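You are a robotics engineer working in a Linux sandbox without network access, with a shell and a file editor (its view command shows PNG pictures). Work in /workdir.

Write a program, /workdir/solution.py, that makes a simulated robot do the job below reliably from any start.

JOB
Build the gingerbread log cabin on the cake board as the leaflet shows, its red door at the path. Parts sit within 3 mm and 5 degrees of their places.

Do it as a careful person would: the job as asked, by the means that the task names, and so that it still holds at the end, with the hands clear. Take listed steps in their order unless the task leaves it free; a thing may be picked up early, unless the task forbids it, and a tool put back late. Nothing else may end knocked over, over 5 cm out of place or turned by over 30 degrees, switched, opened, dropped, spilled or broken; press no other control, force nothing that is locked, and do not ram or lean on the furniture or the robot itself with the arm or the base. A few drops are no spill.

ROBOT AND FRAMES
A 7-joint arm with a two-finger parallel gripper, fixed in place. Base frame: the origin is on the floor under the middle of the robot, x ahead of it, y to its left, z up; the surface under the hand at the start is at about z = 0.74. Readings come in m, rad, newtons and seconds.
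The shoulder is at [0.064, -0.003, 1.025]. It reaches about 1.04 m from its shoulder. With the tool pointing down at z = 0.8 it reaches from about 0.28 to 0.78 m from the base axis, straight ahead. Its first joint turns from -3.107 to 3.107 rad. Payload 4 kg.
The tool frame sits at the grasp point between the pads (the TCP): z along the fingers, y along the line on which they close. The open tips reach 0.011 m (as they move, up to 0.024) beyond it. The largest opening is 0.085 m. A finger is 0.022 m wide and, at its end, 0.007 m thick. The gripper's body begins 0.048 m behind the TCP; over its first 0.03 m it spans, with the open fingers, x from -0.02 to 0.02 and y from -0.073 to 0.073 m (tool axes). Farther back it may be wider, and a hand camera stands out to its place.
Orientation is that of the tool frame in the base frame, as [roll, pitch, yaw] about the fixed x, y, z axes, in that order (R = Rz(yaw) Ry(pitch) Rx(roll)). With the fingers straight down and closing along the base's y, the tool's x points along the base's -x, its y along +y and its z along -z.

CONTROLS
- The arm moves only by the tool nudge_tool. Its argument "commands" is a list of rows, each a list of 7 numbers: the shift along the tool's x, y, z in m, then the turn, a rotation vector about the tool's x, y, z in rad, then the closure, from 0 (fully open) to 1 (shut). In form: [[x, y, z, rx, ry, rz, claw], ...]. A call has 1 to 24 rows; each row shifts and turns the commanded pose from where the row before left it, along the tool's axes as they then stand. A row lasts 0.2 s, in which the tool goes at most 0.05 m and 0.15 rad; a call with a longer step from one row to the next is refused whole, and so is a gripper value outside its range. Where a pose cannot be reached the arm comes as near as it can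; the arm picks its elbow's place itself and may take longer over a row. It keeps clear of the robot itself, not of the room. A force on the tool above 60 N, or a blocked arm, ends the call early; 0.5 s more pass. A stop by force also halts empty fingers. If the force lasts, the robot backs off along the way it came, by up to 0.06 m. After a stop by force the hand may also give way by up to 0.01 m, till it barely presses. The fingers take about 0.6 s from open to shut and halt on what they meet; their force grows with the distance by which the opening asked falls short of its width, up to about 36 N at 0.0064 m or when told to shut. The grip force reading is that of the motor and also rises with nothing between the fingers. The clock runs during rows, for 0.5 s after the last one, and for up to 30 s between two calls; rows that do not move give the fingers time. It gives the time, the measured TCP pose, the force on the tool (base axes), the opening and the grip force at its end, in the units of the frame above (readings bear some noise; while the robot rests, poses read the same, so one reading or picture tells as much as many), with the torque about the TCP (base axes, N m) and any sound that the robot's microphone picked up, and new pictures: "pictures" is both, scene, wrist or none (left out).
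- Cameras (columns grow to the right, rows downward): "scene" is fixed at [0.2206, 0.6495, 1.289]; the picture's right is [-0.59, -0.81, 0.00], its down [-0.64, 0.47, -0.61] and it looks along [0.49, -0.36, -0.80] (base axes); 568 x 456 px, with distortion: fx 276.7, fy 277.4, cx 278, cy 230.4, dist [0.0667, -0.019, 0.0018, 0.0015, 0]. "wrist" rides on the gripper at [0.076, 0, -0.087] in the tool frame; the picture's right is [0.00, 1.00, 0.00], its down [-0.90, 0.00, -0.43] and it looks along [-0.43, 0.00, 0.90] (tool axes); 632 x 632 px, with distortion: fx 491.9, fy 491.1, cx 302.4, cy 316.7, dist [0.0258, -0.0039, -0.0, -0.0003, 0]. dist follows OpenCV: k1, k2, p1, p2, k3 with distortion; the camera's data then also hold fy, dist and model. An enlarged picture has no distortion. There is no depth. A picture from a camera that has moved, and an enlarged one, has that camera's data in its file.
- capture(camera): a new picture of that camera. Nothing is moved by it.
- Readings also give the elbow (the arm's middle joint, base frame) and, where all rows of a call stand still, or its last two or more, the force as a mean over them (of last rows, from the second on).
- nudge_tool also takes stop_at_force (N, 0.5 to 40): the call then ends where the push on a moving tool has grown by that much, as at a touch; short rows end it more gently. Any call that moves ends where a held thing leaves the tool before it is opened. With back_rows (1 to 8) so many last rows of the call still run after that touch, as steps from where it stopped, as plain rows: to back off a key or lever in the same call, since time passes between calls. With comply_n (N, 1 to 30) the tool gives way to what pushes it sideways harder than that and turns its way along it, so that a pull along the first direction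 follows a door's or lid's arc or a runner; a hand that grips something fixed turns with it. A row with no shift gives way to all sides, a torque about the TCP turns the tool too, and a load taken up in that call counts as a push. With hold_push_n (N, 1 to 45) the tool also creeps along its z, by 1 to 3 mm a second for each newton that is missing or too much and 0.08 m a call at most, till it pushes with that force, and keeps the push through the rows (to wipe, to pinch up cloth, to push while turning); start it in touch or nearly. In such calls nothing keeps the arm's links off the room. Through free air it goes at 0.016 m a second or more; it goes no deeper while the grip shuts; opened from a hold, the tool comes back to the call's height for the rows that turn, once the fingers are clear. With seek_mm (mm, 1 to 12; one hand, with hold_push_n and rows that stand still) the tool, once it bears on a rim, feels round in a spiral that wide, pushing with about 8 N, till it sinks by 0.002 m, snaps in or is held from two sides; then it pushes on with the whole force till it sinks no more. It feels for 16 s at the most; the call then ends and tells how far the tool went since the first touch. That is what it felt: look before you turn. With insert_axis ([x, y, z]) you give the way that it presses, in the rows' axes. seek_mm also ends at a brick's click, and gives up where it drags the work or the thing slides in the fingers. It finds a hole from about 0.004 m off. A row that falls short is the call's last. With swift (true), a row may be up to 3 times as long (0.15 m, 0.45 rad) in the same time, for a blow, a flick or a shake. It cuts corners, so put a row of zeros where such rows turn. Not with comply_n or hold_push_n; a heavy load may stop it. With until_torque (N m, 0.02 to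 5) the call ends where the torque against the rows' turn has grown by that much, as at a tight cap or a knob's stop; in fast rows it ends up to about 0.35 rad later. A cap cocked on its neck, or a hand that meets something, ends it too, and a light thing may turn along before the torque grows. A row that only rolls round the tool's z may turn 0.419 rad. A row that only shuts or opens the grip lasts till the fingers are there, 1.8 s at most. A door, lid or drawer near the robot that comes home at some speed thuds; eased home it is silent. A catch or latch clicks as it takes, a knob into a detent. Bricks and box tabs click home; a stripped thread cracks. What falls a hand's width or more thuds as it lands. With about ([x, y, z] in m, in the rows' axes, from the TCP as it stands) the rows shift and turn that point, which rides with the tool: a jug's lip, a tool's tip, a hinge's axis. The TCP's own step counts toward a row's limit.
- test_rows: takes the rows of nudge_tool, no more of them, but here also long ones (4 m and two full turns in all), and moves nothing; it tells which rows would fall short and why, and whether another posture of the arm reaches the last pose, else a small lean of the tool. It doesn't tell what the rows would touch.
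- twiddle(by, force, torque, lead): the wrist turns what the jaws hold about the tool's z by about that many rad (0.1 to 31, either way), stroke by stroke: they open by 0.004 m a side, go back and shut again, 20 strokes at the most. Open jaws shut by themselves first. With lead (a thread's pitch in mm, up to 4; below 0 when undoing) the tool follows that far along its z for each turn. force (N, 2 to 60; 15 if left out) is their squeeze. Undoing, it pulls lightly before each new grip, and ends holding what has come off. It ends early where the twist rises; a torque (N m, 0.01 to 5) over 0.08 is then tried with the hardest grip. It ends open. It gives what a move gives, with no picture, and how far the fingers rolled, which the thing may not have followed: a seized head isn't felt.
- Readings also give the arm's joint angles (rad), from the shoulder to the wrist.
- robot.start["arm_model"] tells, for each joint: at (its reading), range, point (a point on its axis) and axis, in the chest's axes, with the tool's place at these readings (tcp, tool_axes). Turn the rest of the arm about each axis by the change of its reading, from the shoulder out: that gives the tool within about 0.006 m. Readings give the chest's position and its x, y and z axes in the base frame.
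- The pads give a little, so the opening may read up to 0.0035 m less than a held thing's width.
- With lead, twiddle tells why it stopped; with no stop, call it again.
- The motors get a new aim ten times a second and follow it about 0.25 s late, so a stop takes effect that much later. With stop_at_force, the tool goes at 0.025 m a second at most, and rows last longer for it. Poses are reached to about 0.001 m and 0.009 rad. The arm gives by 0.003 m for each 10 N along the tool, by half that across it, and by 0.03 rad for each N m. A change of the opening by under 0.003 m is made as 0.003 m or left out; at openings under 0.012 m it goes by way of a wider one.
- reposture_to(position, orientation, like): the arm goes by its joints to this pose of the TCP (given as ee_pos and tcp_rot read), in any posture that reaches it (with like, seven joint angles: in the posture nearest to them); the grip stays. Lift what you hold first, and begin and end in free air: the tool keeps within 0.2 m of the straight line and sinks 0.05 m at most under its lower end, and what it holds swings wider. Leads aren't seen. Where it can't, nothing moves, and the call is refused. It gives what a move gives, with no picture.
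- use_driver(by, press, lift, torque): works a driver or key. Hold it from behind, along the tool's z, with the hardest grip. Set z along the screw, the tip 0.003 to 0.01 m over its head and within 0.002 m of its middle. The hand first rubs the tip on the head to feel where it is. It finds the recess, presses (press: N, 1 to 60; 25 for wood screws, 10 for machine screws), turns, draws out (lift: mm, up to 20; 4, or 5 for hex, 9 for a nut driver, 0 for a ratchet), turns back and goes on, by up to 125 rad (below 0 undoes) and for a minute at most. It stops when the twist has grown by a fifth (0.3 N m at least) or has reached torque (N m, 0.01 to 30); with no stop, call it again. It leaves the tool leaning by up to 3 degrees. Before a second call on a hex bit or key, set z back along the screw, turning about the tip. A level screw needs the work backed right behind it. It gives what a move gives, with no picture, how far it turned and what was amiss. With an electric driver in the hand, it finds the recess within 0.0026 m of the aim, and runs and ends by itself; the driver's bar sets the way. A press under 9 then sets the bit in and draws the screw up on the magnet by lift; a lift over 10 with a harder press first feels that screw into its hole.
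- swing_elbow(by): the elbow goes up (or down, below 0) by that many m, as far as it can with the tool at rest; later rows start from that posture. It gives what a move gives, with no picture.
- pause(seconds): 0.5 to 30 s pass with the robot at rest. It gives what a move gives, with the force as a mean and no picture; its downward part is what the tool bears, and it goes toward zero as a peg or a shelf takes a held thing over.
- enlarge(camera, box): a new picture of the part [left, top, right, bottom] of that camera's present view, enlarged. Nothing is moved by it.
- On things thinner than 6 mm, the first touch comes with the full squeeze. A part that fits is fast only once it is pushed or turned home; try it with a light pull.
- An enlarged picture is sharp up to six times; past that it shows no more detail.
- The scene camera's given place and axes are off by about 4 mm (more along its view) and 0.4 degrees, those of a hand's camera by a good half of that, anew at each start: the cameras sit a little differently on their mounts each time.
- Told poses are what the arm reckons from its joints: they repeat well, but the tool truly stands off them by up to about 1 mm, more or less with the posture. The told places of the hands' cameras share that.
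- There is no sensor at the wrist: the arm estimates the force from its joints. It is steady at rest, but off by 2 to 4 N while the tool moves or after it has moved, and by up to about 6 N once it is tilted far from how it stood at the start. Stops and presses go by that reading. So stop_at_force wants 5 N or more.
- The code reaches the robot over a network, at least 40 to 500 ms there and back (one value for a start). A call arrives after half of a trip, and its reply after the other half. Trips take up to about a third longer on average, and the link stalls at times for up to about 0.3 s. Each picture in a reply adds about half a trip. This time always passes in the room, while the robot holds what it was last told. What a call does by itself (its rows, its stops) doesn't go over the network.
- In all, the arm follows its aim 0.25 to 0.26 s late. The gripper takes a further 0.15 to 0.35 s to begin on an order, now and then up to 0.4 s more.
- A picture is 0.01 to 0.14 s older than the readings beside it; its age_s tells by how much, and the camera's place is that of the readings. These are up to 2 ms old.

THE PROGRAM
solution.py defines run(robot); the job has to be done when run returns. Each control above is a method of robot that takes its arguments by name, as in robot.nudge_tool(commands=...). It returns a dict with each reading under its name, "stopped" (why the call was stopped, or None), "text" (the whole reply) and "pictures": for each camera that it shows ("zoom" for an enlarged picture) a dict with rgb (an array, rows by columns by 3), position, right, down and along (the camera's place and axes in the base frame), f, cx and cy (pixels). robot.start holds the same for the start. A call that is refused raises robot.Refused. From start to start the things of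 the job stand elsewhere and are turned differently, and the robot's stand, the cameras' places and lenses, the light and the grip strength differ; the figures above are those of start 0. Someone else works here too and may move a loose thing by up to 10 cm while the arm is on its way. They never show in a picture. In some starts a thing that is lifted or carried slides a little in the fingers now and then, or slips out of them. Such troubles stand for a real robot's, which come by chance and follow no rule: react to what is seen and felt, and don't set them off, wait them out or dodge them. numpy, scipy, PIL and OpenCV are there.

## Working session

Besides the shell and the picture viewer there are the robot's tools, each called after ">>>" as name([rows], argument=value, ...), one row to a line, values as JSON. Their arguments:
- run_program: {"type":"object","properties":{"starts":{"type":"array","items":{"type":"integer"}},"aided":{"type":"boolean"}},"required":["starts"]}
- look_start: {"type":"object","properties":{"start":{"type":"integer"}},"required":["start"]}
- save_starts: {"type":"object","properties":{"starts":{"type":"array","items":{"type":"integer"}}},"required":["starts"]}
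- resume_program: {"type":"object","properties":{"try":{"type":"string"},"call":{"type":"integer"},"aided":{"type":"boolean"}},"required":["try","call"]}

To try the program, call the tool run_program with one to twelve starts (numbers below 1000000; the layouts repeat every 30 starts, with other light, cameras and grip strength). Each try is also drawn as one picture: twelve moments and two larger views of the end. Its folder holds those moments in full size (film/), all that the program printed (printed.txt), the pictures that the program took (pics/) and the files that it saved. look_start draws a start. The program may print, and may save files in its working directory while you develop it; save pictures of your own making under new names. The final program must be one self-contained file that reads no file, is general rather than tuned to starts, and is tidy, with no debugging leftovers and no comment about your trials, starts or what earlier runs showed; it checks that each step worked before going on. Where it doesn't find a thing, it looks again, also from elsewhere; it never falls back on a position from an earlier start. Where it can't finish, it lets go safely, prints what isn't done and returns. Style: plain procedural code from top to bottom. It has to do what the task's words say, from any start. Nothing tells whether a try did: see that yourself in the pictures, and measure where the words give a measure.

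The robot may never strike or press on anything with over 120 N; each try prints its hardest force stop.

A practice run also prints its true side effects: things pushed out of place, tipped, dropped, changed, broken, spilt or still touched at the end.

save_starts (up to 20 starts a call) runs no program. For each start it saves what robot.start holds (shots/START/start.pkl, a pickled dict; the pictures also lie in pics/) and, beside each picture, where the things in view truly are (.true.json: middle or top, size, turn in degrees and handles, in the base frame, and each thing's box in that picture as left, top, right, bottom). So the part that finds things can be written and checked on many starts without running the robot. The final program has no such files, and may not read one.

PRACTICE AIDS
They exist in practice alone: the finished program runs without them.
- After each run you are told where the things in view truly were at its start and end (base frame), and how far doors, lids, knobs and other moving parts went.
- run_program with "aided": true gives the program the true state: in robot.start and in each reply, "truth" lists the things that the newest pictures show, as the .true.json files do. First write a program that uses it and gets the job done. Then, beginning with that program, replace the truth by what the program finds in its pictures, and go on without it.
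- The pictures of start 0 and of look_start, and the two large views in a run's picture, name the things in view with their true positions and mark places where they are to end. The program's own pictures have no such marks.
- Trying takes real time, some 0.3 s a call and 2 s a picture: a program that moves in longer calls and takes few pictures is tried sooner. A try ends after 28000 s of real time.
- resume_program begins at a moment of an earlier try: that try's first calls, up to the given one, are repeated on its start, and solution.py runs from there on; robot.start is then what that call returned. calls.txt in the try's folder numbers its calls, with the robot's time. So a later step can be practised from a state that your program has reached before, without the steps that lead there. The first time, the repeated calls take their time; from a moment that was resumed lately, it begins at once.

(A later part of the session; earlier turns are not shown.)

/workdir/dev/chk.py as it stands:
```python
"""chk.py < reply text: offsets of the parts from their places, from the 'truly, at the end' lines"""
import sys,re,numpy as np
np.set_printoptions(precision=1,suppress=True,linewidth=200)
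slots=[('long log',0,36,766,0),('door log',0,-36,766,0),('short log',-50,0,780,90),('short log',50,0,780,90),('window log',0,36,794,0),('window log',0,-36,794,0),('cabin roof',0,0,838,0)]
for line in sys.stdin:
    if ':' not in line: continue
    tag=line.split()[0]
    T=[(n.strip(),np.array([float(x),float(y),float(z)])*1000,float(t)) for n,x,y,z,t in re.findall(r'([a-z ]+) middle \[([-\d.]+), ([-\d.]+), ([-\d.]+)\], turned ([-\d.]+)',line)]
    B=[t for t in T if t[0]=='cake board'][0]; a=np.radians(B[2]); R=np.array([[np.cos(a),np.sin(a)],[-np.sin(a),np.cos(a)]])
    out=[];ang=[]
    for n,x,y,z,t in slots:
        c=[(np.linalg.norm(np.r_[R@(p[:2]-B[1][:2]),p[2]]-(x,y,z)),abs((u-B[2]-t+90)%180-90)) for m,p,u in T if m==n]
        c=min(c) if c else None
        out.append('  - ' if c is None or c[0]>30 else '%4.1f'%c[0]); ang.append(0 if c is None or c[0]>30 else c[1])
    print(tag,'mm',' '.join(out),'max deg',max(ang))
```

```bash
cd /workdir && sed -n 900,1417p solution.py
```

```text
def pierced(solids, eyes, rays):
    """Which rays meet the solids; each eye has its own bundle of rays."""
    hit = False
    for planes, _, _ in solids:
        slope = rays @ planes[:, :3].T + 1e-9
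        reach = -(eyes @ planes[:, :3].T + planes[:, 3])[:, None] / slope
        hit = hit | (np.where(slope < 0, reach, 0).max(2) < np.where(slope > 0, reach, np.inf).min(2))
    return hit


def likely_poses(job, views, kind, spots):
    """Poses near these spots, tilted any way, in which a part best covers the gingerbread not yet accounted for."""
    chance = np.random.default_rng(len(views))
    clues = []
    for view in views:
        size = int(0.004 * view["focal"][0] / (view["camera"][2, 3] - job.height)) + 1
        brown = cv2.morphologyEx(view["baked"], cv2.MORPH_CLOSE, np.ones((size, size), np.uint8))
        strange = brown & (1 - (silhouette(view, scenery(job), size // 2) | view["hidden"]))
        mark = (brown - 1.0 + 0.3 * strange) * (1 - (view["hidden"] | view["floor"]))
        pixels = np.argwhere(cv2.erode(strange, np.ones((3, 3), np.uint8)))[:, ::-1]
        rays = np.column_stack([(pixels - view["centre"]) / view["focal"], np.ones(len(pixels))])
        rays = rays[chance.permutation(len(rays))[:min(40, len(rays) // size ** 2)]] @ view["camera"][:3, :3].T
        clues.append((view, cv2.blur(np.float32(mark), (5, 5)), rays))
    solids, points = bounds(BULK[kind]), cloud(BROWN[kind])
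    points = points[chance.permutation(len(points))[:80]] * 0.97
    count, tilt = 8000, np.array([1, 1, 1.6] if kind == "roof" else [1.6, 1.6, 1.6])
    places = chance.choice(spots, count) + chance.normal(0, 0.02, (count, 3))
    turns = Rotation.from_euler("xyz", chance.uniform(-1, 1, (count, 3)) ** (1, 1 if kind == "roof" else 3, 1) * tilt)
    for spread in np.geomspace(1, 0.04, 20):
        axes = turns.as_matrix()
        shapes = places[:, None] + points @ axes.transpose(0, 2, 1)
        score = -np.maximum(job.height - shapes[..., 2].min(1), 0) / 0.01
        for view, mark, rays in clues:
            eyes = np.einsum("ni,nij->nj", view["camera"][:3, 3] - places, axes)
            score += sample(mark, project(view, shapes)).mean(1) + pierced(solids, eyes, rays @ axes).sum(1) / 40
        best = np.argsort(-score)[:int(20 + 130 * spread)]
        poses = [frame(places[k], turns[k].as_rotvec()) for k in best[:3]]
        parents = np.resize(best, 1500)
        places = places[parents] + chance.normal(0, 0.01 * spread, (len(parents), 3))
        twist = spread * np.array([0.25 if kind == "roof" else 0.8, 0.2, 0.2])
        turns = turns[parents] * Rotation.from_rotvec(chance.normal(0, twist, (len(parents), 3)))
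    return poses


def find_stray(job, views, kind):
    """Looks for a part that has fallen onto the board or onto other things, and lists it if it is found."""
    heights = job.height + np.array([0.01, 0.03, 0.05, 0.07])
    spots = np.vstack([np.column_stack([CHART[strange], np.full(strange.sum(), height)]) for height in heights
                       for strange in [brown_chart(job, views, height, scenery(job)) > 0.9]] + [cabin_top(job)])
    middle = moved(likely_poses(job, views, kind, spots)[0], np.vstack(BULK[kind]).mean(0))
    close_views = look_round(job, middle)
    poses = likely_poses(job, close_views, kind, [middle])
    rolls = (0,) if kind == "roof" else (0, -20, 20, -40, 40, 90)
    guesses = [(kind, pose @ frame(turn=(roll * DEG, 0, 0))) for pose in poses[:2] for roll in rolls]
    part = best_fit(close_views, guesses, scenery(job), 0.005, ANY_WAY)
    if part is not None:
        if part["pose"][2, 2] < 0 and kind != "roof":
            part["pose"] = part["pose"] @ frame(turn=(np.pi, 0, 0))
        job.parts.append(part)


def list_parts(job, views, close_views):
    """Finds and names every part that is still to be built on."""
    find_parts(job, views)
    for part in sorted(job.parts, key=lambda part: -part["misfit"]):
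        if missing(job, True)[part["kind"]] < 0:
            job.parts = [other for other in job.parts if other is not part]
    if +missing(job, True):
        check_seated(job, close_views)
    for shape in missing(job, True).elements():
        find_stray(job, views + close_views, shape)
    identify_logs(job, close_views)
    names = [kind for kind in +missing(job) if BROWN[kind] is LONG_LOG]
    for part in job.parts:
        if part["kind"] == "long" and len(names) == 1:
            part["kind"] = names[0]
    if -missing(job):
        raise RuntimeError("the long logs cannot be told apart")


def survey(job, height):
    """Finds the table, the leaflet, the board and the loose parts afresh."""
    job.opening = FULL_OPENING
    views = sweep_table(job, height)
    covered = footprint(job.table) & (layers(views, job.height)[1].max(0) < PALE_GREEN_LEVEL)
    leaflet = find_leaflet(job, covered)
    if leaflet is None:
        raise RuntimeError("the leaflet is not in sight")
    job.leaflet, job.parts = leaflet, []
    board = find_board(job, views, covered)
    if board is None and not job.calibrated:
        raise RuntimeError("the cake board is not in sight")
    if board is not None and (not job.calibrated or np.abs(moved(board - job.board, BOARD)).max() > 0.01):
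        job.board = board
        job.board = fit(views, cabin_shape(job), board, ON_TABLE, scenery(job, board), 0.012)[0]
    close_views = study_cabin(job)
    for view in views + close_views:
        place_view(job, view)
    list_parts(job, views, close_views)


# ---------------------------------------------------------------- planning a grip

SQUEEZE = 0.004  # the fingers are asked to close by this much beyond a part's width
GIVE = 0.0005  # the arm yields outward by this much as it presses down
HOVER = 0.09  # the hand looks at a part from this far back before it takes it
DETOUR = 3  # the cost of setting a part down and taking it anew
MOST_MOVES = 5
LOG_BLOCK = box(np.arange(-72, 73, 2), (-6.5, 0, 6.5), np.arange(-14, 15, 2))


def span(tool):
    """The opening with which the fingers just pass a log on their way to this pose in its frame."""
    x, y, z = moved(inv(tool), LOG_BLOCK).T
    return 2 * np.abs(y[(np.abs(x) < 0.011) & (z < fingertip(0.03))]).max()


@functools.lru_cache(maxsize=None)
def grips(kind, quarter, final):
    """Ways to take a part, as (cost, tool pose in the part's frame on closing, the same once held, width, opening).

    The roof is held by its chimney's faces or, if it is only to be moved on the table, across the chimney's corners.
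    A log is held by its faces from the top, or from so many quarter turns round it.
    Leaning about the line between the pads costs little. A log that is hemmed in or out of reach is taken off its
    middle, higher up, or with the pads askew, so that it turns into them as they close.
    """
    faces, lowest = (0.023, 0.063) if kind == "roof" else (0.028, -0.003) if quarter % 2 else (0.013, -0.008)
    around = frame(turn=(quarter * np.pi / 2, 0, 0))
    best_pitch, sides, stances, ways = 25, range(0, 360, 90 if final else 45), [(0, 0, 0, 0)], []
    if kind != "roof":
        best_pitch, sides = 45 * (quarter % 2), (0, 180)
        stances += [(0, 0, shift, 0) for shift in (-0.016, 0.016) + (-0.03, 0.03) * (kind != "short")]
        stances += [(0, slew, 0, 0) for slew in (-15, 15, -30, 30, -45, 45) if quarter or abs(slew) < 45]
    if kind != "roof" and quarter == 0:
        stances += [(roll, slew, 0, 0) for roll in (-8, 8, -16, 16, -24, 24, -30, 30)
                    for slew in (0, -15, 15, -30, 30)] + [(0, 0, 0, 0.009)]
    for (roll, slew, shift, rise), side, pitch in itertools.product(stances, sides, range(-25, 61, 5)):
        width = 0.031 if side % 90 else faces
        lean = level(0, 0, 0, side * DEG) @ frame(turn=(0, -pitch * DEG, 0)) @ DOWNWARD @ frame(-fingertip(width) * UP)
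        height = lowest + rise + 0.011 * abs(np.sin(pitch * DEG))
        held = around @ frame((shift, 0, height)) @ lean
        pivot = frame(-0.009 * np.tan(pitch * DEG) * heading(side * DEG))
        askew = frame((shift, 0, height + 0.012 * abs(np.sin(roll * DEG))), (roll * DEG, 0, slew * DEG))
        closing = around @ pivot @ askew @ inv(pivot) @ lean
        cost = abs(pitch - best_pitch) / (40 if pitch > 0 else 15) + 0.5 * (side % 180 > 0) + 2 * (side % 90 > 0)
        cost += (2 + abs(roll) / 8 + abs(slew) / 12) * bool(roll or slew) + abs(shift) / 0.01 + rise / 0.004
        needed = span(closing) if roll or slew else width
        ways += [(cost + (16 - play) ** 2 / 150, closing, held, width, round(needed + play * MM, 3))
                 for play in (16, 11, 7) if needed + play * MM < FULL_OPENING]
    return sorted(ways, key=lambda way: way[0])


def approach(pose, distance):
    """Poses along the fingers' line, from so far back to the pose itself."""
    return [drawn_in(pose @ frame((0, 0, -back))) for back in np.linspace(distance, 0, 7)[:-1]] + [pose]


def trouble_at(job, poses, points, things):
    """A cost for taking the hand through these poses: high if it may brush something, infinite if it cannot go."""
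    effort = max(map(strain, poses))
    if effort > 1 or poses[-1][2, 2] > -0.45:
        return np.inf
    gap = clearance(points, poses, things)
    if gap < -0.002 or moved(poses[-1], points)[:, 2].min() < job.height + 0.002:
        return np.inf
    brushing = 5 + 2 * (0.003 - gap) / MM if gap < 0.003 else 0
    return effort ** 2 + 100 * max(0, 0.012 - gap) + brushing + 60 * overhang(job, points, poses)


def best_placing(job, kind, grip, goals, things, points):
    """The cost and pose of the best of the goals for a part held so, turned either way and tipped if need be."""
    best = (np.inf, None)
    for goal, turn, tip in itertools.product(goals, (0, np.pi), (0, -1.5, 1.5, -3, 3)):
        pose = goal @ frame(turn=turn * (goal[2, :3] if abs(goal[2, 0]) < 0.5 else UP)) @ frame(turn=(tip * DEG, 0, 0))
        tool = pose @ inv(grip)
        if abs(tip) < best[0] and strain(tool) <= 1 and (kind != "roof" or abs(tip) < 2):
            cost = abs(tip) + trouble_at(job, [raised(tool, 0.04), raised(tool, 0.02), tool], points, things)
            best = min(best, (cost, pose), key=lambda option: option[0])
    return best


def best_grip(job, part, goals, quarter, ignoring=(), final=False):
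    """The best way to take a part so that it can be put at one of the goals; its cost is infinite if there is none."""
    kind, things, bulk = part["kind"], obstacles(job, [part, *ignoring]), cloud(BULK[part["kind"]])
    placings = {}
    best = {"cost": np.inf, "part": part, "goals": goals, "final": final}
    for cost, closing, held, width, opening in grips(kind, quarter, final):
        tool = part["pose"] @ closing
        if cost >= best["cost"] or strain(tool) > 1:
            continue
        cost += trouble_at(job, approach(tool, HOVER), hand_cloud(opening), things)
        if cost >= best["cost"]:
            continue
        if not np.allclose(closing, held) and clearance(bulk, [tool @ inv(held)], things) < 0.004:
            continue
        if held.tobytes() not in placings:
            placings[held.tobytes()] = best_placing(job, kind, inv(held), goals, things, hand_cloud(width + 0.012))[0]
        cost += placings[held.tobytes()]
        if cost < best["cost"]:
            best.update(cost=cost, closing=closing, held=held, width=width, opening=opening)
    return best


def clear_places(job, part, stance, yaws, farthest, kept_clear=()):
    """Poses on the table within reach, nearest first, in which the part has this stance and is clear of everything."""
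    table, half_length, half_depth = table_frame(job)
    corners, points = np.vstack(BULK[part["kind"]]), cloud(BULK[part["kind"]])
    things = obstacles(job, [part]) + bounds(kept_clear)
    rest = job.height - moved(stance, corners)[:, 2].min()
    options = []
    for x, y, yaw in itertools.product(np.arange(-half_length, half_length, 0.025),
                                       np.arange(-half_depth, half_depth, 0.025), yaws):
        extent = np.abs(moved(level(x, y, 0, yaw) @ stance, corners)).max(0)
        if extent[0] < half_length - 0.03 and extent[1] < half_depth - 0.02:
            pose = level(*moved(table, (x, y, 0))[:2], rest, yaw_of(table) + yaw) @ stance
            if 0.42 < norm(pose[:2, 3] - SHOULDER[:2]) < farthest:
                options.append(pose)
    options.sort(key=lambda pose: norm(pose[:2, 3] - part["pose"][:2, 3]))
    return (pose for pose in options if clearance(points, [pose], things) > 0.018)


def free_places(job, part, quarter=0, farthest=0.71, kept_clear=()):
    """Some places on the table where the part can stand upright, or lie turned over by so many quarter turns."""
    stance = frame(turn=(-quarter * np.pi / 2, 0, 0))
    places = clear_places(job, part, stance, np.arange(0, 180, 30) * DEG, farthest, kept_clear)
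    return list(itertools.islice(places, 24))


def end_places(job, log):
    """Some places on the table where a log can stand on end, to be taken by its faces from there."""
    things, points = obstacles(job, [log]), hand_cloud(0.03)
    leaning = frame(turn=(0, -55 * DEG, 0)) @ DOWNWARD @ frame((0, 0, -fingertip(0.013)))
    places = clear_places(job, log, frame(turn=(0, np.pi / 2, 0)), np.arange(0, 360, 30) * DEG, 0.7)
    handy = [pose for pose in places if strain(pose @ leaning) < 0.6
             and min(strain(pose @ frame(turn=(side * np.pi / 2, 0, 0)) @ leaning) for side in (-1, 1)) < 0.6]
    handy = [pose for pose in handy if trouble_at(job, approach(pose @ leaning, HOVER), points, things) < 0.5]
    return handy[::len(handy) // 40 + 1]


def hand_room(job, way):
    """A solid over the part of the table that the hand needs for taking a part this way."""
    poses = approach(way["part"]["pose"] @ way["closing"], HOVER)
    points = np.vstack([moved(pose, hand_cloud(way["opening"])) for pose in poses])
    points = points[points[:, 2] < job.height + 0.1]
    return np.vstack([points, points * (1, 1, 0) + job.height * UP])


# ---------------------------------------------------------------- picking and placing

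def set_opening(job, opening):
    job.opening = opening
    move(job, [job.aim] * 3)


def holding(job):
    """Whether the fingers still stand at the width of the part that they took."""
    return job.held is not None and job.reading["grip_width"] > job.held["width"] - 0.002


def check_grip(job):
    if not holding(job):
        raise RuntimeError(f"the {job.held['kind']} part has left the fingers")


def pick(job, way):
    """Takes a part from the table and lifts it, after making sure that it is still where it was seen."""
    part, job.opening = way["part"], 0.06
    view = travel(job, approach(part["pose"] @ way["closing"], HOVER)[0], True)
    refit_parts(job, view)
    good, bad = agreement([view], placed(part["pose"], BROWN[part["kind"]]), scenery(job, part) + trim_of(part), 0.0015)
    if good < 1.5 * bad + 40:
        job.belied.append(part["pose"][:3, 3])
        raise RuntimeError(f"the {part['kind']} part does not lie as it was seen")
    if changes(job, view) > 2e-4:
        raise RuntimeError(f"things round the {part['kind']} part are not where they were")
    poses = approach(part["pose"] @ way["closing"], HOVER)
    if clearance(hand_cloud(way["opening"]), poses, obstacles(job, [part])) < -0.003:
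        raise RuntimeError(f"there is no room for the fingers at the {part['kind']} part")
    job.opening = way["opening"]
    move(job, glide(job.aim, poses[0]) + [poses[0]] * 3 + poses[1:4])
    view = move(job, poses[4:], True, stop_at_force=10)
    fitted, good, bad = fit_part([view], part, scenery(job, part), 0.004, 0.1 * ON_TABLE)
    if good < 1.5 * bad + 40:
        raise RuntimeError(f"the {part['kind']} part is not between the fingers")
    set_opening(job, way["width"] - SQUEEZE)
    if not -0.003 < job.reading["grip_width"] - way["width"] < 0.004:
        raise RuntimeError(f"the fingers have not closed on the {part['kind']} part")
    off = inv(job.tool) @ fitted["pose"] @ way["closing"]
    grip = frame(off[:3, 3] * (1, 0, 1), turn_of(off) * (0, 1, 0)) @ inv(way["held"])
    job.held = {"kind": part["kind"], "from": fitted["pose"], "width": job.reading["grip_width"],
                "taken": grip, "grip": grip}
    job.parts = [other for other in job.parts if other is not part]
    move(job, [raised(job.aim, rise) for rise in (0.002, 0.006, 0.012, 0.02, 0.03, 0.042)])
    check_grip(job)


def measure_grip(job, view):
    """Finds how the held part sits in the fingers, where it may have slid down or swung since it was taken."""
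    held, tool = job.held, view["tool"]
    pads = level(*moved(tool, (0, 0, 0.012)), yaw_of(tool))
    squashed = np.diag([1, 0.995 - 0.0014 * job.reading["finger_force"], 1, 1])
    shape = placed(inv(pads) @ tool @ squashed @ held["taken"], BROWN[held["kind"]])
    rolls = (0, -2.5, 2.5) if held["kind"] == "roof" else (0,)
    spread = [0.001, 0.001, 0.004, 0.02 * (held["kind"] == "roof"), 0.012, 0.004]
    best = (-np.inf, None, 0, 0)
    for shift, swing, drop, roll in itertools.product((0, -0.006, 0.006), (0, -7, 7, -15, 15), (0.002, 0.009), rolls):
        guess = pads @ frame((shift, 0, -drop), (roll * DEG, swing * DEG, 0))
        others = scenery(job, held) + trim_of({**held, "pose": guess @ inv(pads) @ tool @ held["taken"]})
        pose = fit([view], shape, guess, spread, others, 0.004)[0]
        good, bad = agreement([view], placed(pose, shape), others, 0.0006)
        best = max(best, (good - bad - abs(swing) - abs(shift) / MM, pose, good, bad), key=lambda option: option[0])
        if good > 5 * bad + 40:
            break
    _, pose, good, bad = best
    if good < 1.5 * bad + 30:
        raise RuntimeError(f"the {held['kind']} part cannot be made out in the fingers")
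    held["grip"] = inv(tool) @ pose @ inv(pads) @ tool @ held["taken"]


def placing(job, goals):
    """The pose that the held part is to take, out of those goals."""
    held = job.held
    pose = best_placing(job, held["kind"], held["grip"], goals, obstacles(job), hand_cloud(held["width"] + 0.012))[1]
    if pose is None:
        raise RuntimeError(f"the {held['kind']} part cannot be put down as it is held")
    return pose


def lower(job, tool, start, end, force=10):
    """Lowers the hand between two heights above a pose and eases off; returns how far above it the hand then stands."""
    down = np.linspace(start, end, int((start - end) / 0.002) + 2)[1:]
    heights = [*down, end, *np.arange(end, -0.002, 0.004), -0.002]
    follow(job, [raised(tool, height) for height in heights], stop_at_force=force)
    check_grip(job)
    return job.tool[2, 3] - tool[2, 3]


def release(job):
    """Opens the fingers a little and draws them clear."""
    set_opening(job, job.held["width"] + 0.012)
    job.held = None
    move(job, [raised(job.aim, rise) for rise in (0.004, 0.012, 0.022, 0.034)])


def set_down(job, places):
    """Stands the held part on the table at one of these places."""
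    pose = placing(job, places)
    tool = pose @ inv(job.held["grip"])
    travel(job, raised(tool, 0.042))
    if lower(job, tool, 0.042, -0.002) > 0.016:
        raise RuntimeError(f"something is in the way of the {job.held['kind']} part")
    part = {"kind": job.held["kind"], "pose": level(*pose[:3, 3], 0) @ frame(turn=turn_of(pose))}
    release(job)
    job.parts.append(part)


def sight_cabin(job, view):
    """Corrects the board's place from a close view, which must show the cabin as planned."""
    others = scenery(job, job.board)
    board = fit([view], cabin_shape(job), job.board, [0.004, 0.004, 0.0007, 0.002, 0.002, 0.02], others, 0.005)[0]
    good, bad = agreement([view], placed(board, cabin_shape(job)), others)
    if good < 2 * bad + 50:
        raise RuntimeError("the cabin does not stand as expected")
    job.board = level(*board[:2, 3], job.board[2, 3], yaw_of(board))
    return board


def sighting_pose(job, tool):
    """Where to look from before lowering to a pose: above the cabin, with no gingerbread behind the held part's end."""
    kind, grip = job.held["kind"], job.held["grip"]
    above = raised(frame((job.board - tool @ grip)[:3, 3] * (1, 1, 0)) @ tool, 0.04)
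    toward_camera = heading(yaw_of(tool))
    if kind == "roof":
        return frame(-0.075 * toward_camera) @ above
    corners = moved(grip, BULK[kind][0])
    rays = np.vstack([np.linspace(end, end + 1.2 * (end - CAMERA[:3, 3]), 60) for end in corners[corners[:, 0] > 0]])
    things = bounds(gingerbread(job))
    options = [(shift, drawn_in(frame(shift * toward_camera) @ above)) for shift in np.arange(-0.035, 0.04, 0.004)]
    return max(options, key=lambda o: min(clearance(rays, [o[1]], things), 0.008) - 0.03 * abs(o[0] + 0.005)
               - max(strain(o[1]) - 1, 0))[1]


def seat(job):
    """Lowers the held part into its notches, aiming from a view that shows both it and the cabin."""
    kind, slot = PLAN[job.built]
    for nudge in (0, 0, 0.0015, -0.0015):
        goal = inv(job.board) @ placing(job, [job.board @ slot])
        tool = job.board @ goal @ inv(job.held["grip"])
        toward_camera = heading(yaw_of(tool))
        view = travel(job, sighting_pose(job, tool), True)
        check_grip(job)
        measure_grip(job, view)
        tool = drawn_in(frame(nudge * toward_camera) @ sight_cabin(job, view) @ goal @ inv(job.held["grip"]), GIVE)
        move(job, glide(job.aim, raised(tool, 0.032), 0.015) + [raised(tool, 0.024)] + [raised(tool, 0.018)] * 3)
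        check_grip(job)
        height = lower(job, tool, 0.018, -0.002)
        if 0.002 < height < 0.009:
            # The notches are snug at their mouths.
            height = lower(job, tool, job.aim[2, 3] - tool[2, 3], -0.013, 20)
        if height < 0.003:
            return
        move(job, [raised(job.aim, rise) for rise in (0.005, 0.012, 0.02, 0.03)])
    raise RuntimeError(f"the {kind} part does not go into its notches")


def cheapest(ways):
    return min(ways, key=lambda way: way["cost"])


def with_detour(way, more=0):
    """The way, with the cost of the further move that it makes necessary."""
    return {**way, "cost": way["cost"] + DETOUR + more}


def upper_side(part):
    """How many quarter turns round a log its uppermost side is; 0 for one on end and for the roof."""
    up = part["pose"][2, :3]
    return int(np.sign(-up[1])) % 4 if part["kind"] != "roof" and abs(up[1]) > max(abs(up[2]), 0.5) else 0


def way_on(job, part, ignoring=()):
    """The best next move for a part: into its place, else to a handier spot. A log on its side is stood on end."""
    quarter = upper_side(part)
    if quarter:
        way = best_grip(job, part, end_places(job, part), quarter, ignoring)
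    elif part["pose"][2, 2] > 0.7:
        way = best_grip(job, part, [job.board @ PLAN[job.built][1]], 0, ignoring, True)
    else:
        way = {"cost": np.inf}
    if way["cost"] > DETOUR:
        way = cheapest([way, with_detour(best_grip(job, part, free_places(job, part, quarter), quarter, ignoring))])
    return way


def next_move(job):
    """The easiest way on with the next part of the plan, which may be to put another part out of its way."""
    kind = PLAN[job.built][0]
    candidates = [part for part in job.parts if part["kind"] == kind]
    if not candidates:
        raise RuntimeError(f"no {kind} part is in sight")
    way = cheapest(way_on(job, part) for part in candidates)
    for part, other in itertools.product(candidates, job.parts):
        if way["cost"] > 2 * DETOUR and other is not part and norm(other["pose"][:2, 3] - part["pose"][:2, 3]) < 0.22:
            then, quarter = way_on(job, part, [other]), upper_side(other)
            if then["cost"] + DETOUR < way["cost"]:
                places = free_places(job, other, quarter, 0.85, [hand_room(job, then)])
                way = cheapest([way, with_detour(best_grip(job, other, places, quarter), then["cost"])])
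    if np.isinf(way["cost"]):
        raise RuntimeError(f"the {kind} part is out of reach")
    return way


def build_on(job):
    """Puts the next part of the plan in its place, first moving it or others as need be, and checks that it sits."""
    for _ in range(MOST_MOVES):
        way = next_move(job)
        pick(job, way)
        if way["final"]:
            break
        set_down(job, way["goals"])
    else:
        raise RuntimeError("moving the parts about leads nowhere")
    seat(job)
    release(job)
    job.opening = 0.06
    view = move(job, approach(job.aim, 0.07)[::-1], True)
    if not check_seated(job, [view]) and not check_seated(job, look_round(job, cabin_top(job))):
        raise RuntimeError(f"the {way['part']['kind']} part does not sit in its place")


# ---------------------------------------------------------------- the job

SURVEY_HEIGHTS = (0.56, 0.5, 0.6, 0.53, 0.46)


def free_hand(job):
    """Stands what the hand still holds on the table, else on whatever is below it, and lifts the hand clear."""
    if holding(job):
        try:
            move(job, [raised(job.aim, rise) for rise in (0.005, 0.012, 0.02)])
            set_down(job, free_places(job, {"kind": job.held["kind"], "pose": job.held["from"]}))
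        except RuntimeError as trouble:
            print(f"Putting the part down here: {trouble}.")
    if holding(job):
        follow(job, [raised(job.aim, -depth) for depth in np.arange(0, job.aim[2, 3] - job.height, 0.004)],
               stop_at_force=8)
    job.held, job.opening = None, max(job.opening, job.reading["grip_width"] + 0.008)
    rise = max(0, job.height + 0.17 - job.aim[2, 3])
    move(job, [job.aim] * 4 + [raised(job.aim, share * rise) for share in np.linspace(0, 1, 9) ** 2])


def run(robot):
    """Builds the cabin, looking over the table anew after each setback."""
    start = tool_pose(robot.start)
    job = types.SimpleNamespace(robot=robot, reading=robot.start, tool=start, aim=start, opening=FULL_OPENING,
                                mount=told_mount(robot.start), calibrated=False, height=0.74,
                                table=None, leaflet=None, board=None, parts=[], belied=[], held=None, built=0)
    setbacks = [0] * len(PLAN)
    while job.built < len(PLAN) and setbacks[job.built] < len(SURVEY_HEIGHTS):
        try:
            free_hand(job)
            survey(job, SURVEY_HEIGHTS[setbacks[job.built]])
            while job.built < len(PLAN):
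                build_on(job)
        except (RuntimeError, robot.Refused) as trouble:
            print(f"Looking again: {trouble}.")
            setbacks[min(job.built, len(PLAN) - 1)] += 1
    try:
        free_hand(job)
        if job.board is not None:
            travel(job, overhead(table_frame(job)[0][:3, 3], SURVEY_HEIGHTS[0]))
    except (RuntimeError, robot.Refused) as trouble:
        print(f"The hand may not be clear: {trouble}.")
    if job.built < len(PLAN):
        print("Not done; still to be built on:", ", ".join(kind for kind, _ in PLAN[job.built:]))
    else:
        print("The cabin is built.")
```

>>> run_program(starts=[200,201,202,203,204,205,206,207,208,209,210,211])

```text
start 200: the program ran to its end; ended at 294 s after 106 calls; force stops 0; side effects: none; picture: runs/040_start200/film.png
truly, at the start (base frame, m): cake board middle [0.538, 0.277, 0.764], turned -46.0 degrees; door log middle [0.337, 0.452, 0.754], turned -37.0 degrees; long log middle [0.565, 0.065, 0.754], turned -47.0 degrees; short log middle [0.204, 0.507, 0.754], turned -29.0 degrees; window log middle [0.209, 0.422, 0.754], turned 132.0 degrees; short log middle [0.805, 0.012, 0.754], turned 17.0 degrees; window log middle [0.428, 0.532, 0.754], turned 12.0 degrees; cabin roof middle [0.697, 0.132, 0.784], turned -51.0 degrees; cabin leaflet middle [0.677, 0.385, 0.888], turned -46.0 degrees
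truly, at the end (base frame, m): cake board middle [0.538, 0.277, 0.764], turned -46.0 degrees; door log middle [0.512, 0.253, 0.766], turned 134.0 degrees; long log middle [0.564, 0.302, 0.766], turned 134.0 degrees; short log middle [0.503, 0.313, 0.78], turned -136.0 degrees; window log middle [0.563, 0.301, 0.794], turned 133.0 degrees; window log middle [0.512, 0.253, 0.794], turned -47.0 degrees; cabin roof middle [0.538, 0.276, 0.838], turned -47.0 degrees; cabin leaflet middle [0.677, 0.385, 0.888], turned -46.0 degrees
The cabin is built.

start 201: the program ran to its end; ended at 298 s after 103 calls; force stops 0; side effects: none; picture: runs/040_start201/film.png
truly, at the start (base frame, m): cake board middle [0.621, 0.27, 0.764], turned -43.0 degrees; door log middle [0.458, 0.4, 0.754], turned -69.0 degrees; long log middle [0.682, 0.04, 0.754], turned 162.0 degrees; short log middle [0.304, 0.51, 0.754], turned -176.0 degrees; window log middle [0.356, 0.379, 0.754], turned 159.0 degrees; short log middle [0.893, -0.043, 0.754], turned 44.0 degrees; window log middle [0.447, 0.562, 0.754], turned -113.0 degrees; cabin roof middle [0.805, 0.086, 0.784], turned -44.0 degrees; cabin leaflet middle [0.725, 0.404, 0.888], turned -43.0 degrees
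truly, at the end (base frame, m): cake board middle [0.621, 0.27, 0.764], turned -43.0 degrees; short log middle [0.584, 0.303, 0.78], turned -133.0 degrees; window log middle [0.645, 0.295, 0.794], turned -43.0 degrees; window log middle [0.597, 0.243, 0.794], turned 137.0 degrees; cabin roof middle [0.621, 0.269, 0.838], turned -43.0 degrees; cabin leaflet middle [0.725, 0.404, 0.888], turned -43.0 degrees
The cabin is built.

start 202: the program ran to its end; ended at 354 s after 115 calls; force stops 0; side effects: none; picture: runs/040_start202/film.png
truly, at the start (base frame, m): cake board middle [0.672, 0.235, 0.764], turned -45.0 degrees; door log middle [0.469, 0.392, 0.754], turned -35.0 degrees; long log middle [0.766, 0.031, 0.754], turned -40.0 degrees; short log middle [0.363, 0.494, 0.754], turned 48.0 degrees; window log middle [0.406, 0.383, 0.754], turned 142.0 degrees; short log middle [0.943, -0.01, 0.754], turned 6.0 degrees; window log middle [0.494, 0.528, 0.754], turned -104.0 degrees; cabin roof middle [0.861, 0.092, 0.784], turned -46.0 degrees
truly, at the end (base frame, m): cake board middle [0.672, 0.235, 0.764], turned -45.0 degrees; door log middle [0.646, 0.21, 0.766], turned 135.0 degrees; long log middle [0.697, 0.261, 0.766], turned -45.0 degrees; short log middle [0.636, 0.27, 0.78], turned 45.0 degrees; window log middle [0.696, 0.26, 0.794], turned 135.0 degrees; window log middle [0.645, 0.21, 0.794], turned 135.0 degrees; cabin roof middle [0.671, 0.235, 0.838], turned 135.0 degrees; cabin leaflet middle [0.812, 0.389, 0.888], turned -46.0 degrees
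The cabin is built.

start 203: the program ran to its end; ended at 355 s after 115 calls; force stops 0; side effects: none; picture: runs/040_start203/film.png
truly, at the start (base frame, m): cake board middle [0.629, 0.346, 0.764], turned -45.0 degrees; door log middle [0.438, 0.442, 0.754], turned -43.0 degrees; long log middle [0.698, 0.129, 0.754], turned -57.0 degrees; short log middle [0.329, 0.543, 0.754], turned -21.0 degrees; window log middle [0.419, 0.377, 0.754], turned -46.0 degrees; short log middle [0.859, 0.051, 0.754], turned 40.0 degrees; window log middle [0.512, 0.523, 0.754], turned -51.0 degrees; cabin roof middle [0.822, 0.162, 0.784], turned -45.0 degrees; cabin leaflet middle [0.712, 0.499, 0.888], turned -44.0 degrees
truly, at the end (base frame, m): cake board middle [0.629, 0.346, 0.764], turned -45.0 degrees; door log middle [0.603, 0.32, 0.766], turned 135.0 degrees; window log middle [0.653, 0.37, 0.794], turned 135.0 degrees; short log middle [0.664, 0.31, 0.78], turned 45.0 degrees; window log middle [0.604, 0.32, 0.794], turned 135.0 degrees; cabin roof middle [0.629, 0.345, 0.838], turned -45.0 degrees; cabin leaflet middle [0.712, 0.499, 0.888], turned -44.0 degrees
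The cabin is built.

start 204: the program ran to its end; ended at 409 s after 150 calls; force stops 0; side effects: none; picture: runs/040_start204/film.png
truly, at the start (base frame, m): cake board middle [0.519, 0.4, 0.764], turned -36.0 degrees; door log middle [0.373, 0.552, 0.754], turned -55.0 degrees; long log middle [0.628, 0.197, 0.754], turned -29.0 degrees; short log middle [0.201, 0.657, 0.754], turned 2.0 degrees; window log middle [0.313, 0.531, 0.754], turned 146.0 degrees; short log middle [0.783, 0.049, 0.754], turned -75.0 degrees; window log middle [0.401, 0.645, 0.754], turned -46.0 degrees; cabin roof middle [0.858, 0.196, 0.784], turned 165.0 degrees
truly, at the end (base frame, m): cake board middle [0.519, 0.401, 0.764], turned -36.0 degrees; door log middle [0.497, 0.371, 0.766], turned 144.0 degrees; long log middle [0.539, 0.43, 0.766], turned 145.0 degrees; short log middle [0.478, 0.429, 0.78], turned 55.0 degrees; window log middle [0.539, 0.429, 0.794], turned -35.0 degrees; window log middle [0.499, 0.371, 0.794], turned 145.0 degrees; cabin roof middle [0.518, 0.4, 0.838], turned 145.0 degrees; cabin leaflet middle [0.687, 0.519, 0.888], turned -48.0 degrees
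Looking again: the roof part is not between the fingers.
Looking again: a move ended early: stopped in row 6: the held thing left the tool; the commanded pose is now the measured one.
The cabin is built.

start 205: the program ran to its end; ended at 349 s after 130 calls; force stops 0; side effects: none; picture: runs/040_start205/film.png
truly, at the start (base frame, m): cake board middle [0.58, 0.247, 0.764], turned -55.0 degrees; door log middle [0.434, 0.399, 0.754], turned -30.0 degrees; long log middle [0.755, 0.051, 0.754], turned 150.0 degrees; short log middle [0.341, 0.51, 0.754], turned 145.0 degrees; window log middle [0.371, 0.374, 0.754], turned -53.0 degrees; short log middle [0.901, -0.013, 0.754], turned -44.0 degrees; window log middle [0.494, 0.465, 0.754], turned -59.0 degrees; cabin roof middle [0.886, 0.169, 0.784], turned -20.0 degrees
truly, at the end (base frame, m): cake board middle [0.58, 0.247, 0.764], turned -55.0 degrees; door log middle [0.55, 0.226, 0.766], turned 124.0 degrees; long log middle [0.61, 0.267, 0.766], turned -56.0 degrees; short log middle [0.552, 0.288, 0.78], turned 34.0 degrees; window log middle [0.609, 0.266, 0.794], turned 124.0 degrees; short log middle [0.608, 0.205, 0.78], turned 34.0 degrees; window log middle [0.551, 0.226, 0.794], turned 124.0 degrees; cabin roof middle [0.58, 0.246, 0.838], turned 124.0 degrees; cabin leaflet middle [0.687, 0.432, 0.888], turned -48.0 degrees
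The cabin is built.

start 206: the program ran to its end; ended at 320 s after 122 calls; force stops 0; side effects: none; picture: runs/040_start206/film.png
truly, at the start (base frame, m): cake board middle [0.569, 0.244, 0.764], turned -53.0 degrees; door log middle [0.395, 0.407, 0.754], turned -35.0 degrees; long log middle [0.684, -0.015, 0.754], turned 145.0 degrees; short log middle [0.214, 0.472, 0.754], turned 120.0 degrees; window log middle [0.364, 0.343, 0.754], turned -26.0 degrees; short log middle [0.911, -0.013, 0.754], turned -169.0 degrees; window log middle [0.449, 0.462, 0.754], turned -28.0 degrees; cabin roof middle [0.729, 0.083, 0.784], turned -45.0 degrees; inner lid middle [0.021, 0.692, 0.747], turned -45.0 degrees
truly, at the end (base frame, m): cake board middle [0.569, 0.244, 0.764], turned -53.0 degrees; door log middle [0.54, 0.222, 0.766], turned 127.0 degrees; long log middle [0.597, 0.266, 0.766], turned -53.0 degrees; short log middle [0.539, 0.284, 0.78], turned 37.0 degrees; window log middle [0.541, 0.222, 0.794], turned 127.0 degrees; window log middle [0.597, 0.265, 0.794], turned 127.0 degrees; cabin roof middle [0.569, 0.243, 0.838], turned -53.0 degrees; cabin leaflet middle [0.712, 0.359, 0.888], turned -45.0 degrees
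The cabin is built.

start 207: the program ran to its end; ended at 288 s after 103 calls; force stops 0; side effects: none; picture: runs/040_start207/film.png
truly, at the start (base frame, m): cake board middle [0.57, 0.313, 0.764], turned 136.0 degrees; door log middle [0.389, 0.421, 0.754], turned -41.0 degrees; long log middle [0.757, -0.024, 0.754], turned -45.0 degrees; short log middle [0.283, 0.523, 0.754], turned -1.0 degrees; window log middle [0.331, 0.378, 0.754], turned 133.0 degrees; short log middle [0.84, 0.012, 0.754], turned -164.0 degrees; window log middle [0.436, 0.526, 0.754], turned 105.0 degrees; cabin roof middle [0.752, 0.154, 0.784], turned 41.0 degrees
truly, at the end (base frame, m): cake board middle [0.57, 0.313, 0.764], turned 136.0 degrees; door log middle [0.595, 0.339, 0.766], turned -44.0 degrees; long log middle [0.545, 0.287, 0.766], turned -44.0 degrees; short log middle [0.606, 0.278, 0.78], turned 46.0 degrees; window log middle [0.595, 0.338, 0.794], turned 136.0 degrees; short log middle [0.534, 0.348, 0.78], turned -134.0 degrees; window log middle [0.546, 0.287, 0.794], turned 136.0 degrees; cabin roof middle [0.571, 0.312, 0.838], turned -44.0 degrees; cabin leaflet middle [0.712, 0.43, 0.888], turned -45.0 degrees
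The cabin is built.

start 208: the program ran to its end; ended at 292 s after 103 calls; force stops 0; side effects: none; picture: runs/040_start208/film.png
truly, at the start (base frame, m): cake board middle [0.618, 0.296, 0.764], turned -47.0 degrees; door log middle [0.419, 0.402, 0.754], turned -44.0 degrees; long log middle [0.642, 0.098, 0.754], turned 143.0 degrees; short log middle [0.256, 0.516, 0.754], turned -123.0 degrees; window log middle [0.447, 0.277, 0.754], turned 123.0 degrees; short log middle [0.832, -0.049, 0.754], turned -92.0 degrees; window log middle [0.414, 0.551, 0.754], turned -101.0 degrees; cabin roof middle [0.784, 0.121, 0.784], turned -48.0 degrees
truly, at the end (base frame, m): cake board middle [0.618, 0.296, 0.764], turned -47.0 degrees; door log middle [0.592, 0.271, 0.766], turned 134.0 degrees; short log middle [0.584, 0.332, 0.78], turned -137.0 degrees; window log middle [0.592, 0.272, 0.794], turned -47.0 degrees; short log middle [0.652, 0.26, 0.78], turned -137.0 degrees; cabin roof middle [0.618, 0.296, 0.838], turned -47.0 degrees; cabin leaflet middle [0.748, 0.394, 0.888], turned -45.0 degrees
The cabin is built.

start 209: the program ran to its end; ended at 357 s after 128 calls; force stops 0; side effects: none; picture: runs/040_start209/film.png
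truly, at the start (base frame, m): cake board middle [0.509, 0.284, 0.764], turned -42.0 degrees; door log middle [0.358, 0.431, 0.754], turned -45.0 degrees; long log middle [0.58, 0.065, 0.754], turned -40.0 degrees; short log middle [0.235, 0.535, 0.754], turned 37.0 degrees; window log middle [0.298, 0.385, 0.754], turned 132.0 degrees; short log middle [0.843, 0.097, 0.754], turned -140.0 degrees; window log middle [0.435, 0.59, 0.754], turned 21.0 degrees; cabin roof middle [0.7, 0.162, 0.784], turned -46.0 degrees; cabin leaflet middle [0.651, 0.423, 0.888], turned -43.0 degrees
truly, at the end (base frame, m): cake board middle [0.509, 0.284, 0.764], turned -42.0 degrees; door log middle [0.485, 0.257, 0.766], turned 138.0 degrees; long log middle [0.533, 0.311, 0.766], turned 138.0 degrees; short log middle [0.471, 0.317, 0.78], turned 48.0 degrees; window log middle [0.532, 0.31, 0.794], turned -42.0 degrees; window log middle [0.485, 0.257, 0.794], turned -42.0 degrees; cabin roof middle [0.508, 0.284, 0.838], turned -42.0 degrees; cabin leaflet middle [0.651, 0.423, 0.888], turned -43.0 degrees
Looking again: the roof part is not between the fingers.
The cabin is built.

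start 210: the program ran to its end; ended at 380 s after 128 calls; force stops 0; side effects: none; picture: runs/040_start210/film.png
truly, at the start (base frame, m): cake board middle [0.574, 0.313, 0.764], turned -55.0 degrees; door log middle [0.384, 0.454, 0.754], turned -41.0 degrees; long log middle [0.642, 0.079, 0.754], turned 119.0 degrees; short log middle [0.35, 0.587, 0.754], turned -12.0 degrees; window log middle [0.326, 0.429, 0.754], turned -45.0 degrees; short log middle [0.829, 0.049, 0.754], turned 64.0 degrees; window log middle [0.459, 0.502, 0.754], turned 161.0 degrees; cabin roof middle [0.745, 0.169, 0.784], turned 37.0 degrees; cabin leaflet middle [0.712, 0.43, 0.888], turned -45.0 degrees
truly, at the end (base frame, m): cake board middle [0.574, 0.314, 0.764], turned -55.0 degrees; door log middle [0.544, 0.292, 0.766], turned 125.0 degrees; long log middle [0.603, 0.334, 0.766], turned -55.0 degrees; short log middle [0.545, 0.354, 0.78], turned -145.0 degrees; window log middle [0.603, 0.333, 0.794], turned 125.0 degrees; short log middle [0.603, 0.272, 0.78], turned 35.0 degrees; window log middle [0.545, 0.293, 0.794], turned -55.0 degrees; cabin roof middle [0.574, 0.313, 0.838], turned -55.0 degrees; cabin leaflet middle [0.712, 0.43, 0.888], turned -45.0 degrees
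Looking again: a move ended early: stopped in row 6: the held thing left the tool; the commanded pose is now the measured one.
The cabin is built.

start 211: the program ran to its end; ended at 298 s after 112 calls; force stops 0; side effects: none; picture: runs/040_start211/film.png
truly, at the start (base frame, m): cake board middle [0.529, 0.349, 0.764], turned -50.0 degrees; door log middle [0.343, 0.534, 0.754], turned -47.0 degrees; long log middle [0.645, 0.083, 0.754], turned 138.0 degrees; short log middle [0.203, 0.566, 0.754], turned 6.0 degrees; window log middle [0.295, 0.47, 0.754], turned -20.0 degrees; short log middle [0.785, 0.001, 0.754], turned -10.0 degrees; window log middle [0.38, 0.625, 0.754], turned 87.0 degrees; cabin roof middle [0.72, 0.175, 0.784], turned -22.0 degrees; cabin leaflet middle [0.68, 0.466, 0.888], turned -45.0 degrees
truly, at the end (base frame, m): cake board middle [0.529, 0.349, 0.764], turned -50.0 degrees; door log middle [0.501, 0.325, 0.766], turned 130.0 degrees; long log middle [0.556, 0.372, 0.766], turned -50.0 degrees; short log middle [0.496, 0.387, 0.78], turned 40.0 degrees; window log middle [0.554, 0.372, 0.794], turned 130.0 degrees; window log middle [0.5, 0.327, 0.794], turned -50.0 degrees; cabin roof middle [0.527, 0.35, 0.838], turned 130.0 degrees; cabin leaflet middle [0.68, 0.466, 0.888], turned -45.0 degrees
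The cabin is built.
```

```bash
cd /workdir && cp solution.py dev/good_040.py && python3 dev/chk.py <<'EOF'
200 : cake board middle [0.538, 0.277, 0.764], turned -46.0 degrees; door log middle [0.512, 0.253, 0.766], turned 134.0 degrees; long log middle [0.564, 0.302, 0.766], turned 134.0 degrees; short log middle [0.503, 0.313, 0.78], turned -136.0 degrees; window log middle [0.563, 0.301, 0.794], turned 133.0 degrees; window log middle [0.512, 0.253, 0.794], turned -47.0 degrees; cabin roof middle [0.538, 0.276, 0.838], turned -47.0 degrees
201 : cake board middle [0.621, 0.27, 0.764], turned -43.0 degrees; short log middle [0.584, 0.303, 0.78], turned -133.0 degrees; window log middle [0.645, 0.295, 0.794], turned -43.0 degrees; window log middle [0.597, 0.243, 0.794], turned 137.0 degrees; cabin roof middle [0.621, 0.269, 0.838], turned -43.0 degrees
202 : cake board middle [0.672, 0.235, 0.764], turned -45.0 degrees; door log middle [0.646, 0.21, 0.766], turned 135.0 degrees; long log middle [0.697, 0.261, 0.766], turned -45.0 degrees; short log middle [0.636, 0.27, 0.78], turned 45.0 degrees; window log middle [0.696, 0.26, 0.794], turned 135.0 degrees; window log middle [0.645, 0.21, 0.794], turned 135.0 degrees; cabin roof middle [0.671, 0.235, 0.838], turned 135.0 degrees
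203 : cake board middle [0.629, 0.346, 0.764], turned -45.0 degrees; door log middle [0.603, 0.32, 0.766], turned 135.0 degrees; window log middle [0.653, 0.37, 0.794], turned 135.0 degrees; short log middle [0.664, 0.31, 0.78], turned 45.0 degrees; window log middle [0.604, 0.32, 0.794], turned 135.0 degrees; cabin roof middle [0.629, 0.345, 0.838], turned -45.0 degrees
204 : cake board middle [0.519, 0.401, 0.764], turned -36.0 degrees; door log middle [0.497, 0.371, 0.766], turned 144.0 degrees; long log middle [0.539, 0.43, 0.766], turned 145.0 degrees; short log middle [0.478, 0.429, 0.78], turned 55.0 degrees; window log middle [0.539, 0.429, 0.794], turned -35.0 degrees; window log middle [0.499, 0.371, 0.794], turned 145.0 degrees; cabin roof middle [0.518, 0.4, 0.838], turned 145.0 degrees
205 : cake board middle [0.58, 0.247, 0.764], turned -55.0 degrees; door log middle [0.55, 0.226, 0.766], turned 124.0 degrees; long log middle [0.61, 0.267, 0.766], turned -56.0 degrees; short log middle [0.552, 0.288, 0.78], turned 34.0 degrees; window log middle [0.609, 0.266, 0.794], turned 124.0 degrees; short log middle [0.608, 0.205, 0.78], turned 34.0 degrees; window log middle [0.551, 0.226, 0.794], turned 124.0 degrees; cabin roof middle [0.58, 0.246, 0.838], turned 124.0 degrees
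206 : cake board middle [0.569, 0.244, 0.764], turned -53.0 degrees; door log middle [0.54, 0.222, 0.766], turned 127.0 degrees; long log middle [0.597, 0.266, 0.766], turned -53.0 degrees; short log middle [0.539, 0.284, 0.78], turned 37.0 degrees; window log middle [0.541, 0.222, 0.794], turned 127.0 degrees; window log middle [0.597, 0.265, 0.794], turned 127.0 degrees; cabin roof middle [0.569, 0.243, 0.838], turned -53.0 degrees
207 : cake board middle [0.57, 0.313, 0.764], turned 136.0 degrees; door log middle [0.595, 0.339, 0.766], turned -44.0 degrees; long log middle [0.545, 0.287, 0.766], turned -44.0 degrees; short log middle [0.606, 0.278, 0.78], turned 46.0 degrees; window log middle [0.595, 0.338, 0.794], turned 136.0 degrees; short log middle [0.534, 0.348, 0.78], turned -134.0 degrees; window log middle [0.546, 0.287, 0.794], turned 136.0 degrees; cabin roof middle [0.571, 0.312, 0.838], turned -44.0 degrees
208 : cake board middle [0.618, 0.296, 0.764], turned -47.0 degrees; door log middle [0.592, 0.271, 0.766], turned 134.0 degrees; short log middle [0.584, 0.332, 0.78], turned -137.0 degrees; window log middle [0.592, 0.272, 0.794], turned -47.0 degrees; short log middle [0.652, 0.26, 0.78], turned -137.0 degrees; cabin roof middle [0.618, 0.296, 0.838], turned -47.0 degrees
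209 : cake board middle [0.509, 0.284, 0.764], turned -42.0 degrees; door log middle [0.485, 0.257, 0.766], turned 138.0 degrees; long log middle [0.533, 0.311, 0.766], turned 138.0 degrees; short log middle [0.471, 0.317, 0.78], turned 48.0 degrees; window log middle [0.532, 0.31, 0.794], turned -42.0 degrees; window log middle [0.485, 0.257, 0.794], turned -42.0 degrees; cabin roof middle [0.508, 0.284, 0.838], turned -42.0 degrees
210 : cake board middle [0.574, 0.314, 0.764], turned -55.0 degrees; door log middle [0.544, 0.292, 0.766], turned 125.0 degrees; long log middle [0.603, 0.334, 0.766], turned -55.0 degrees; short log middle [0.545, 0.354, 0.78], turned -145.0 degrees; window log middle [0.603, 0.333, 0.794], turned 125.0 degrees; short log middle [0.603, 0.272, 0.78], turned 35.0 degrees; window log middle [0.545, 0.293, 0.794], turned -55.0 degrees; cabin roof middle [0.574, 0.313, 0.838], turned -55.0 degrees
211 : cake board middle [0.529, 0.349, 0.764], turned -50.0 degrees; door log middle [0.501, 0.325, 0.766], turned 130.0 degrees; long log middle [0.556, 0.372, 0.766], turned -50.0 degrees; short log middle [0.496, 0.387, 0.78], turned 40.0 degrees; window log middle [0.554, 0.372, 0.794], turned 130.0 degrees; window log middle [0.5, 0.327, 0.794], turned -50.0 degrees; cabin roof middle [0.527, 0.35, 0.838], turned 130.0 degrees
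EOF
ls runs/040_start209 runs/040_start209/pics | head -70; tail -50 runs/040_start209/calls.txt | cut -c1-200
```

```text
200 mm  0.1  1.0  0.3   -   1.3  1.0  1.0 max deg 1.0
201 mm   -    -   1.2   -   1.4  0.9  1.0 max deg 0
202 mm  0.7  0.7  0.7   -   1.5  1.6  1.0 max deg 0.0
203 mm   -   0.8   -   0.7  2.1  0.7  1.0 max deg 0
204 mm  1.2  1.2  1.5   -   1.6  1.5  1.4 max deg 1.0
205 mm  0.8  0.6  0.7  1.2  1.7  0.6  1.0 max deg 1.0
206 mm  0.8  0.4  0.1   -   1.0  0.8  1.0 max deg 0.0
207 mm  0.1  0.1  0.3  0.3  1.0  0.9  1.4 max deg 0.0
208 mm   -   0.6  0.6  0.6   -   0.6  0.0 max deg 1.0
209 mm  0.3  0.3  1.0   -   1.3  0.3  1.0 max deg 0.0
210 mm  0.8  1.4  1.0  1.1  1.7  0.6  1.0 max deg 0.0
211 mm  0.6  1.0  0.9   -   2.6  1.8  2.2 max deg 0.0
runs/040_start209:
calls.txt
film
film.png
pics
printed.txt
solution.py

runs/040_start209/pics:
000_scene.json
000_scene.png
000_wrist.json
000_wrist.png
006_wrist.json
006_wrist.png
008_wrist.json
008_wrist.png
011_wrist.json
011_wrist.png
013_wrist.json
013_wrist.png
016_wrist.json
016_wrist.png
019_wrist.json
019_wrist.png
023_wrist.json
023_wrist.png
024_wrist.json
024_wrist.png
025_wrist.json
025_wrist.png
029_wrist.json
029_wrist.png
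032_wrist.json
032_wrist.png
034_wrist.json
034_wrist.png
036_wrist.json
036_wrist.png
039_wrist.json
039_wrist.png
046_wrist.json
046_wrist.png
052_wrist.json
052_wrist.png
054_wrist.json
054_wrist.png
056_wrist.json
056_wrist.png
062_wrist.json
062_wrist.png
068_wrist.json
068_wrist.png
071_wrist.json
071_wrist.png
073_wrist.json
073_wrist.png
077_wrist.json
077_wrist.png
083_wrist.json
083_wrist.png
085_wrist.json
085_wrist.png
087_wrist.json
087_wrist.png
091_wrist.json
091_wrist.png
097_wrist.json
097_wrist.png
098_wrist.json
79 221.3 s nudge_tool
80 223.5 s nudge_tool
81 226.5 s nudge_tool
82 228.7 s nudge_tool
83 230.1 s nudge_tool
84 233.2 s nudge_tool
85 237.5 s nudge_tool
86 239.7 s nudge_tool
87 242.5 s nudge_tool
88 244.5 s nudge_tool
89 246.4 s nudge_tool
90 251.7 s nudge_tool
91 253.9 s nudge_tool
92 256.9 s nudge_tool
93 258.9 s nudge_tool
94 260.3 s nudge_tool
95 263.4 s nudge_tool
96 265.1 s swing_elbow
97 268.2 s nudge_tool
98 270.3 s nudge_tool
99 273.2 s nudge_tool
100 277.0 s nudge_tool
101 280.8 s nudge_tool
102 283.6 s reposture_to
103 284.9 s nudge_tool
104 288.9 s reposture_to
105 290.2 s nudge_tool
106 294.1 s reposture_to
107 295.4 s nudge_tool
108 299.2 s reposture_to
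109 300.5 s nudge_tool
110 306.1 s nudge_tool
111 309.8 s nudge_tool
112 313.6 s nudge_tool
113 316.6 s swing_elbow
114 322.0 s nudge_tool
115 323.7 s nudge_tool
116 325.9 s nudge_tool
117 328.7 s nudge_tool
118 330.5 s nudge_tool
119 332.3 s nudge_tool
120 334.4 s swing_elbow
121 338.9 s nudge_tool
122 341.7 s nudge_tool
123 344.8 s nudge_tool
124 346.4 s nudge_tool
125 347.9 s nudge_tool
126 350.7 s nudge_tool
127 354.5 s nudge_tool
128 357.4 s nudge_tool
```

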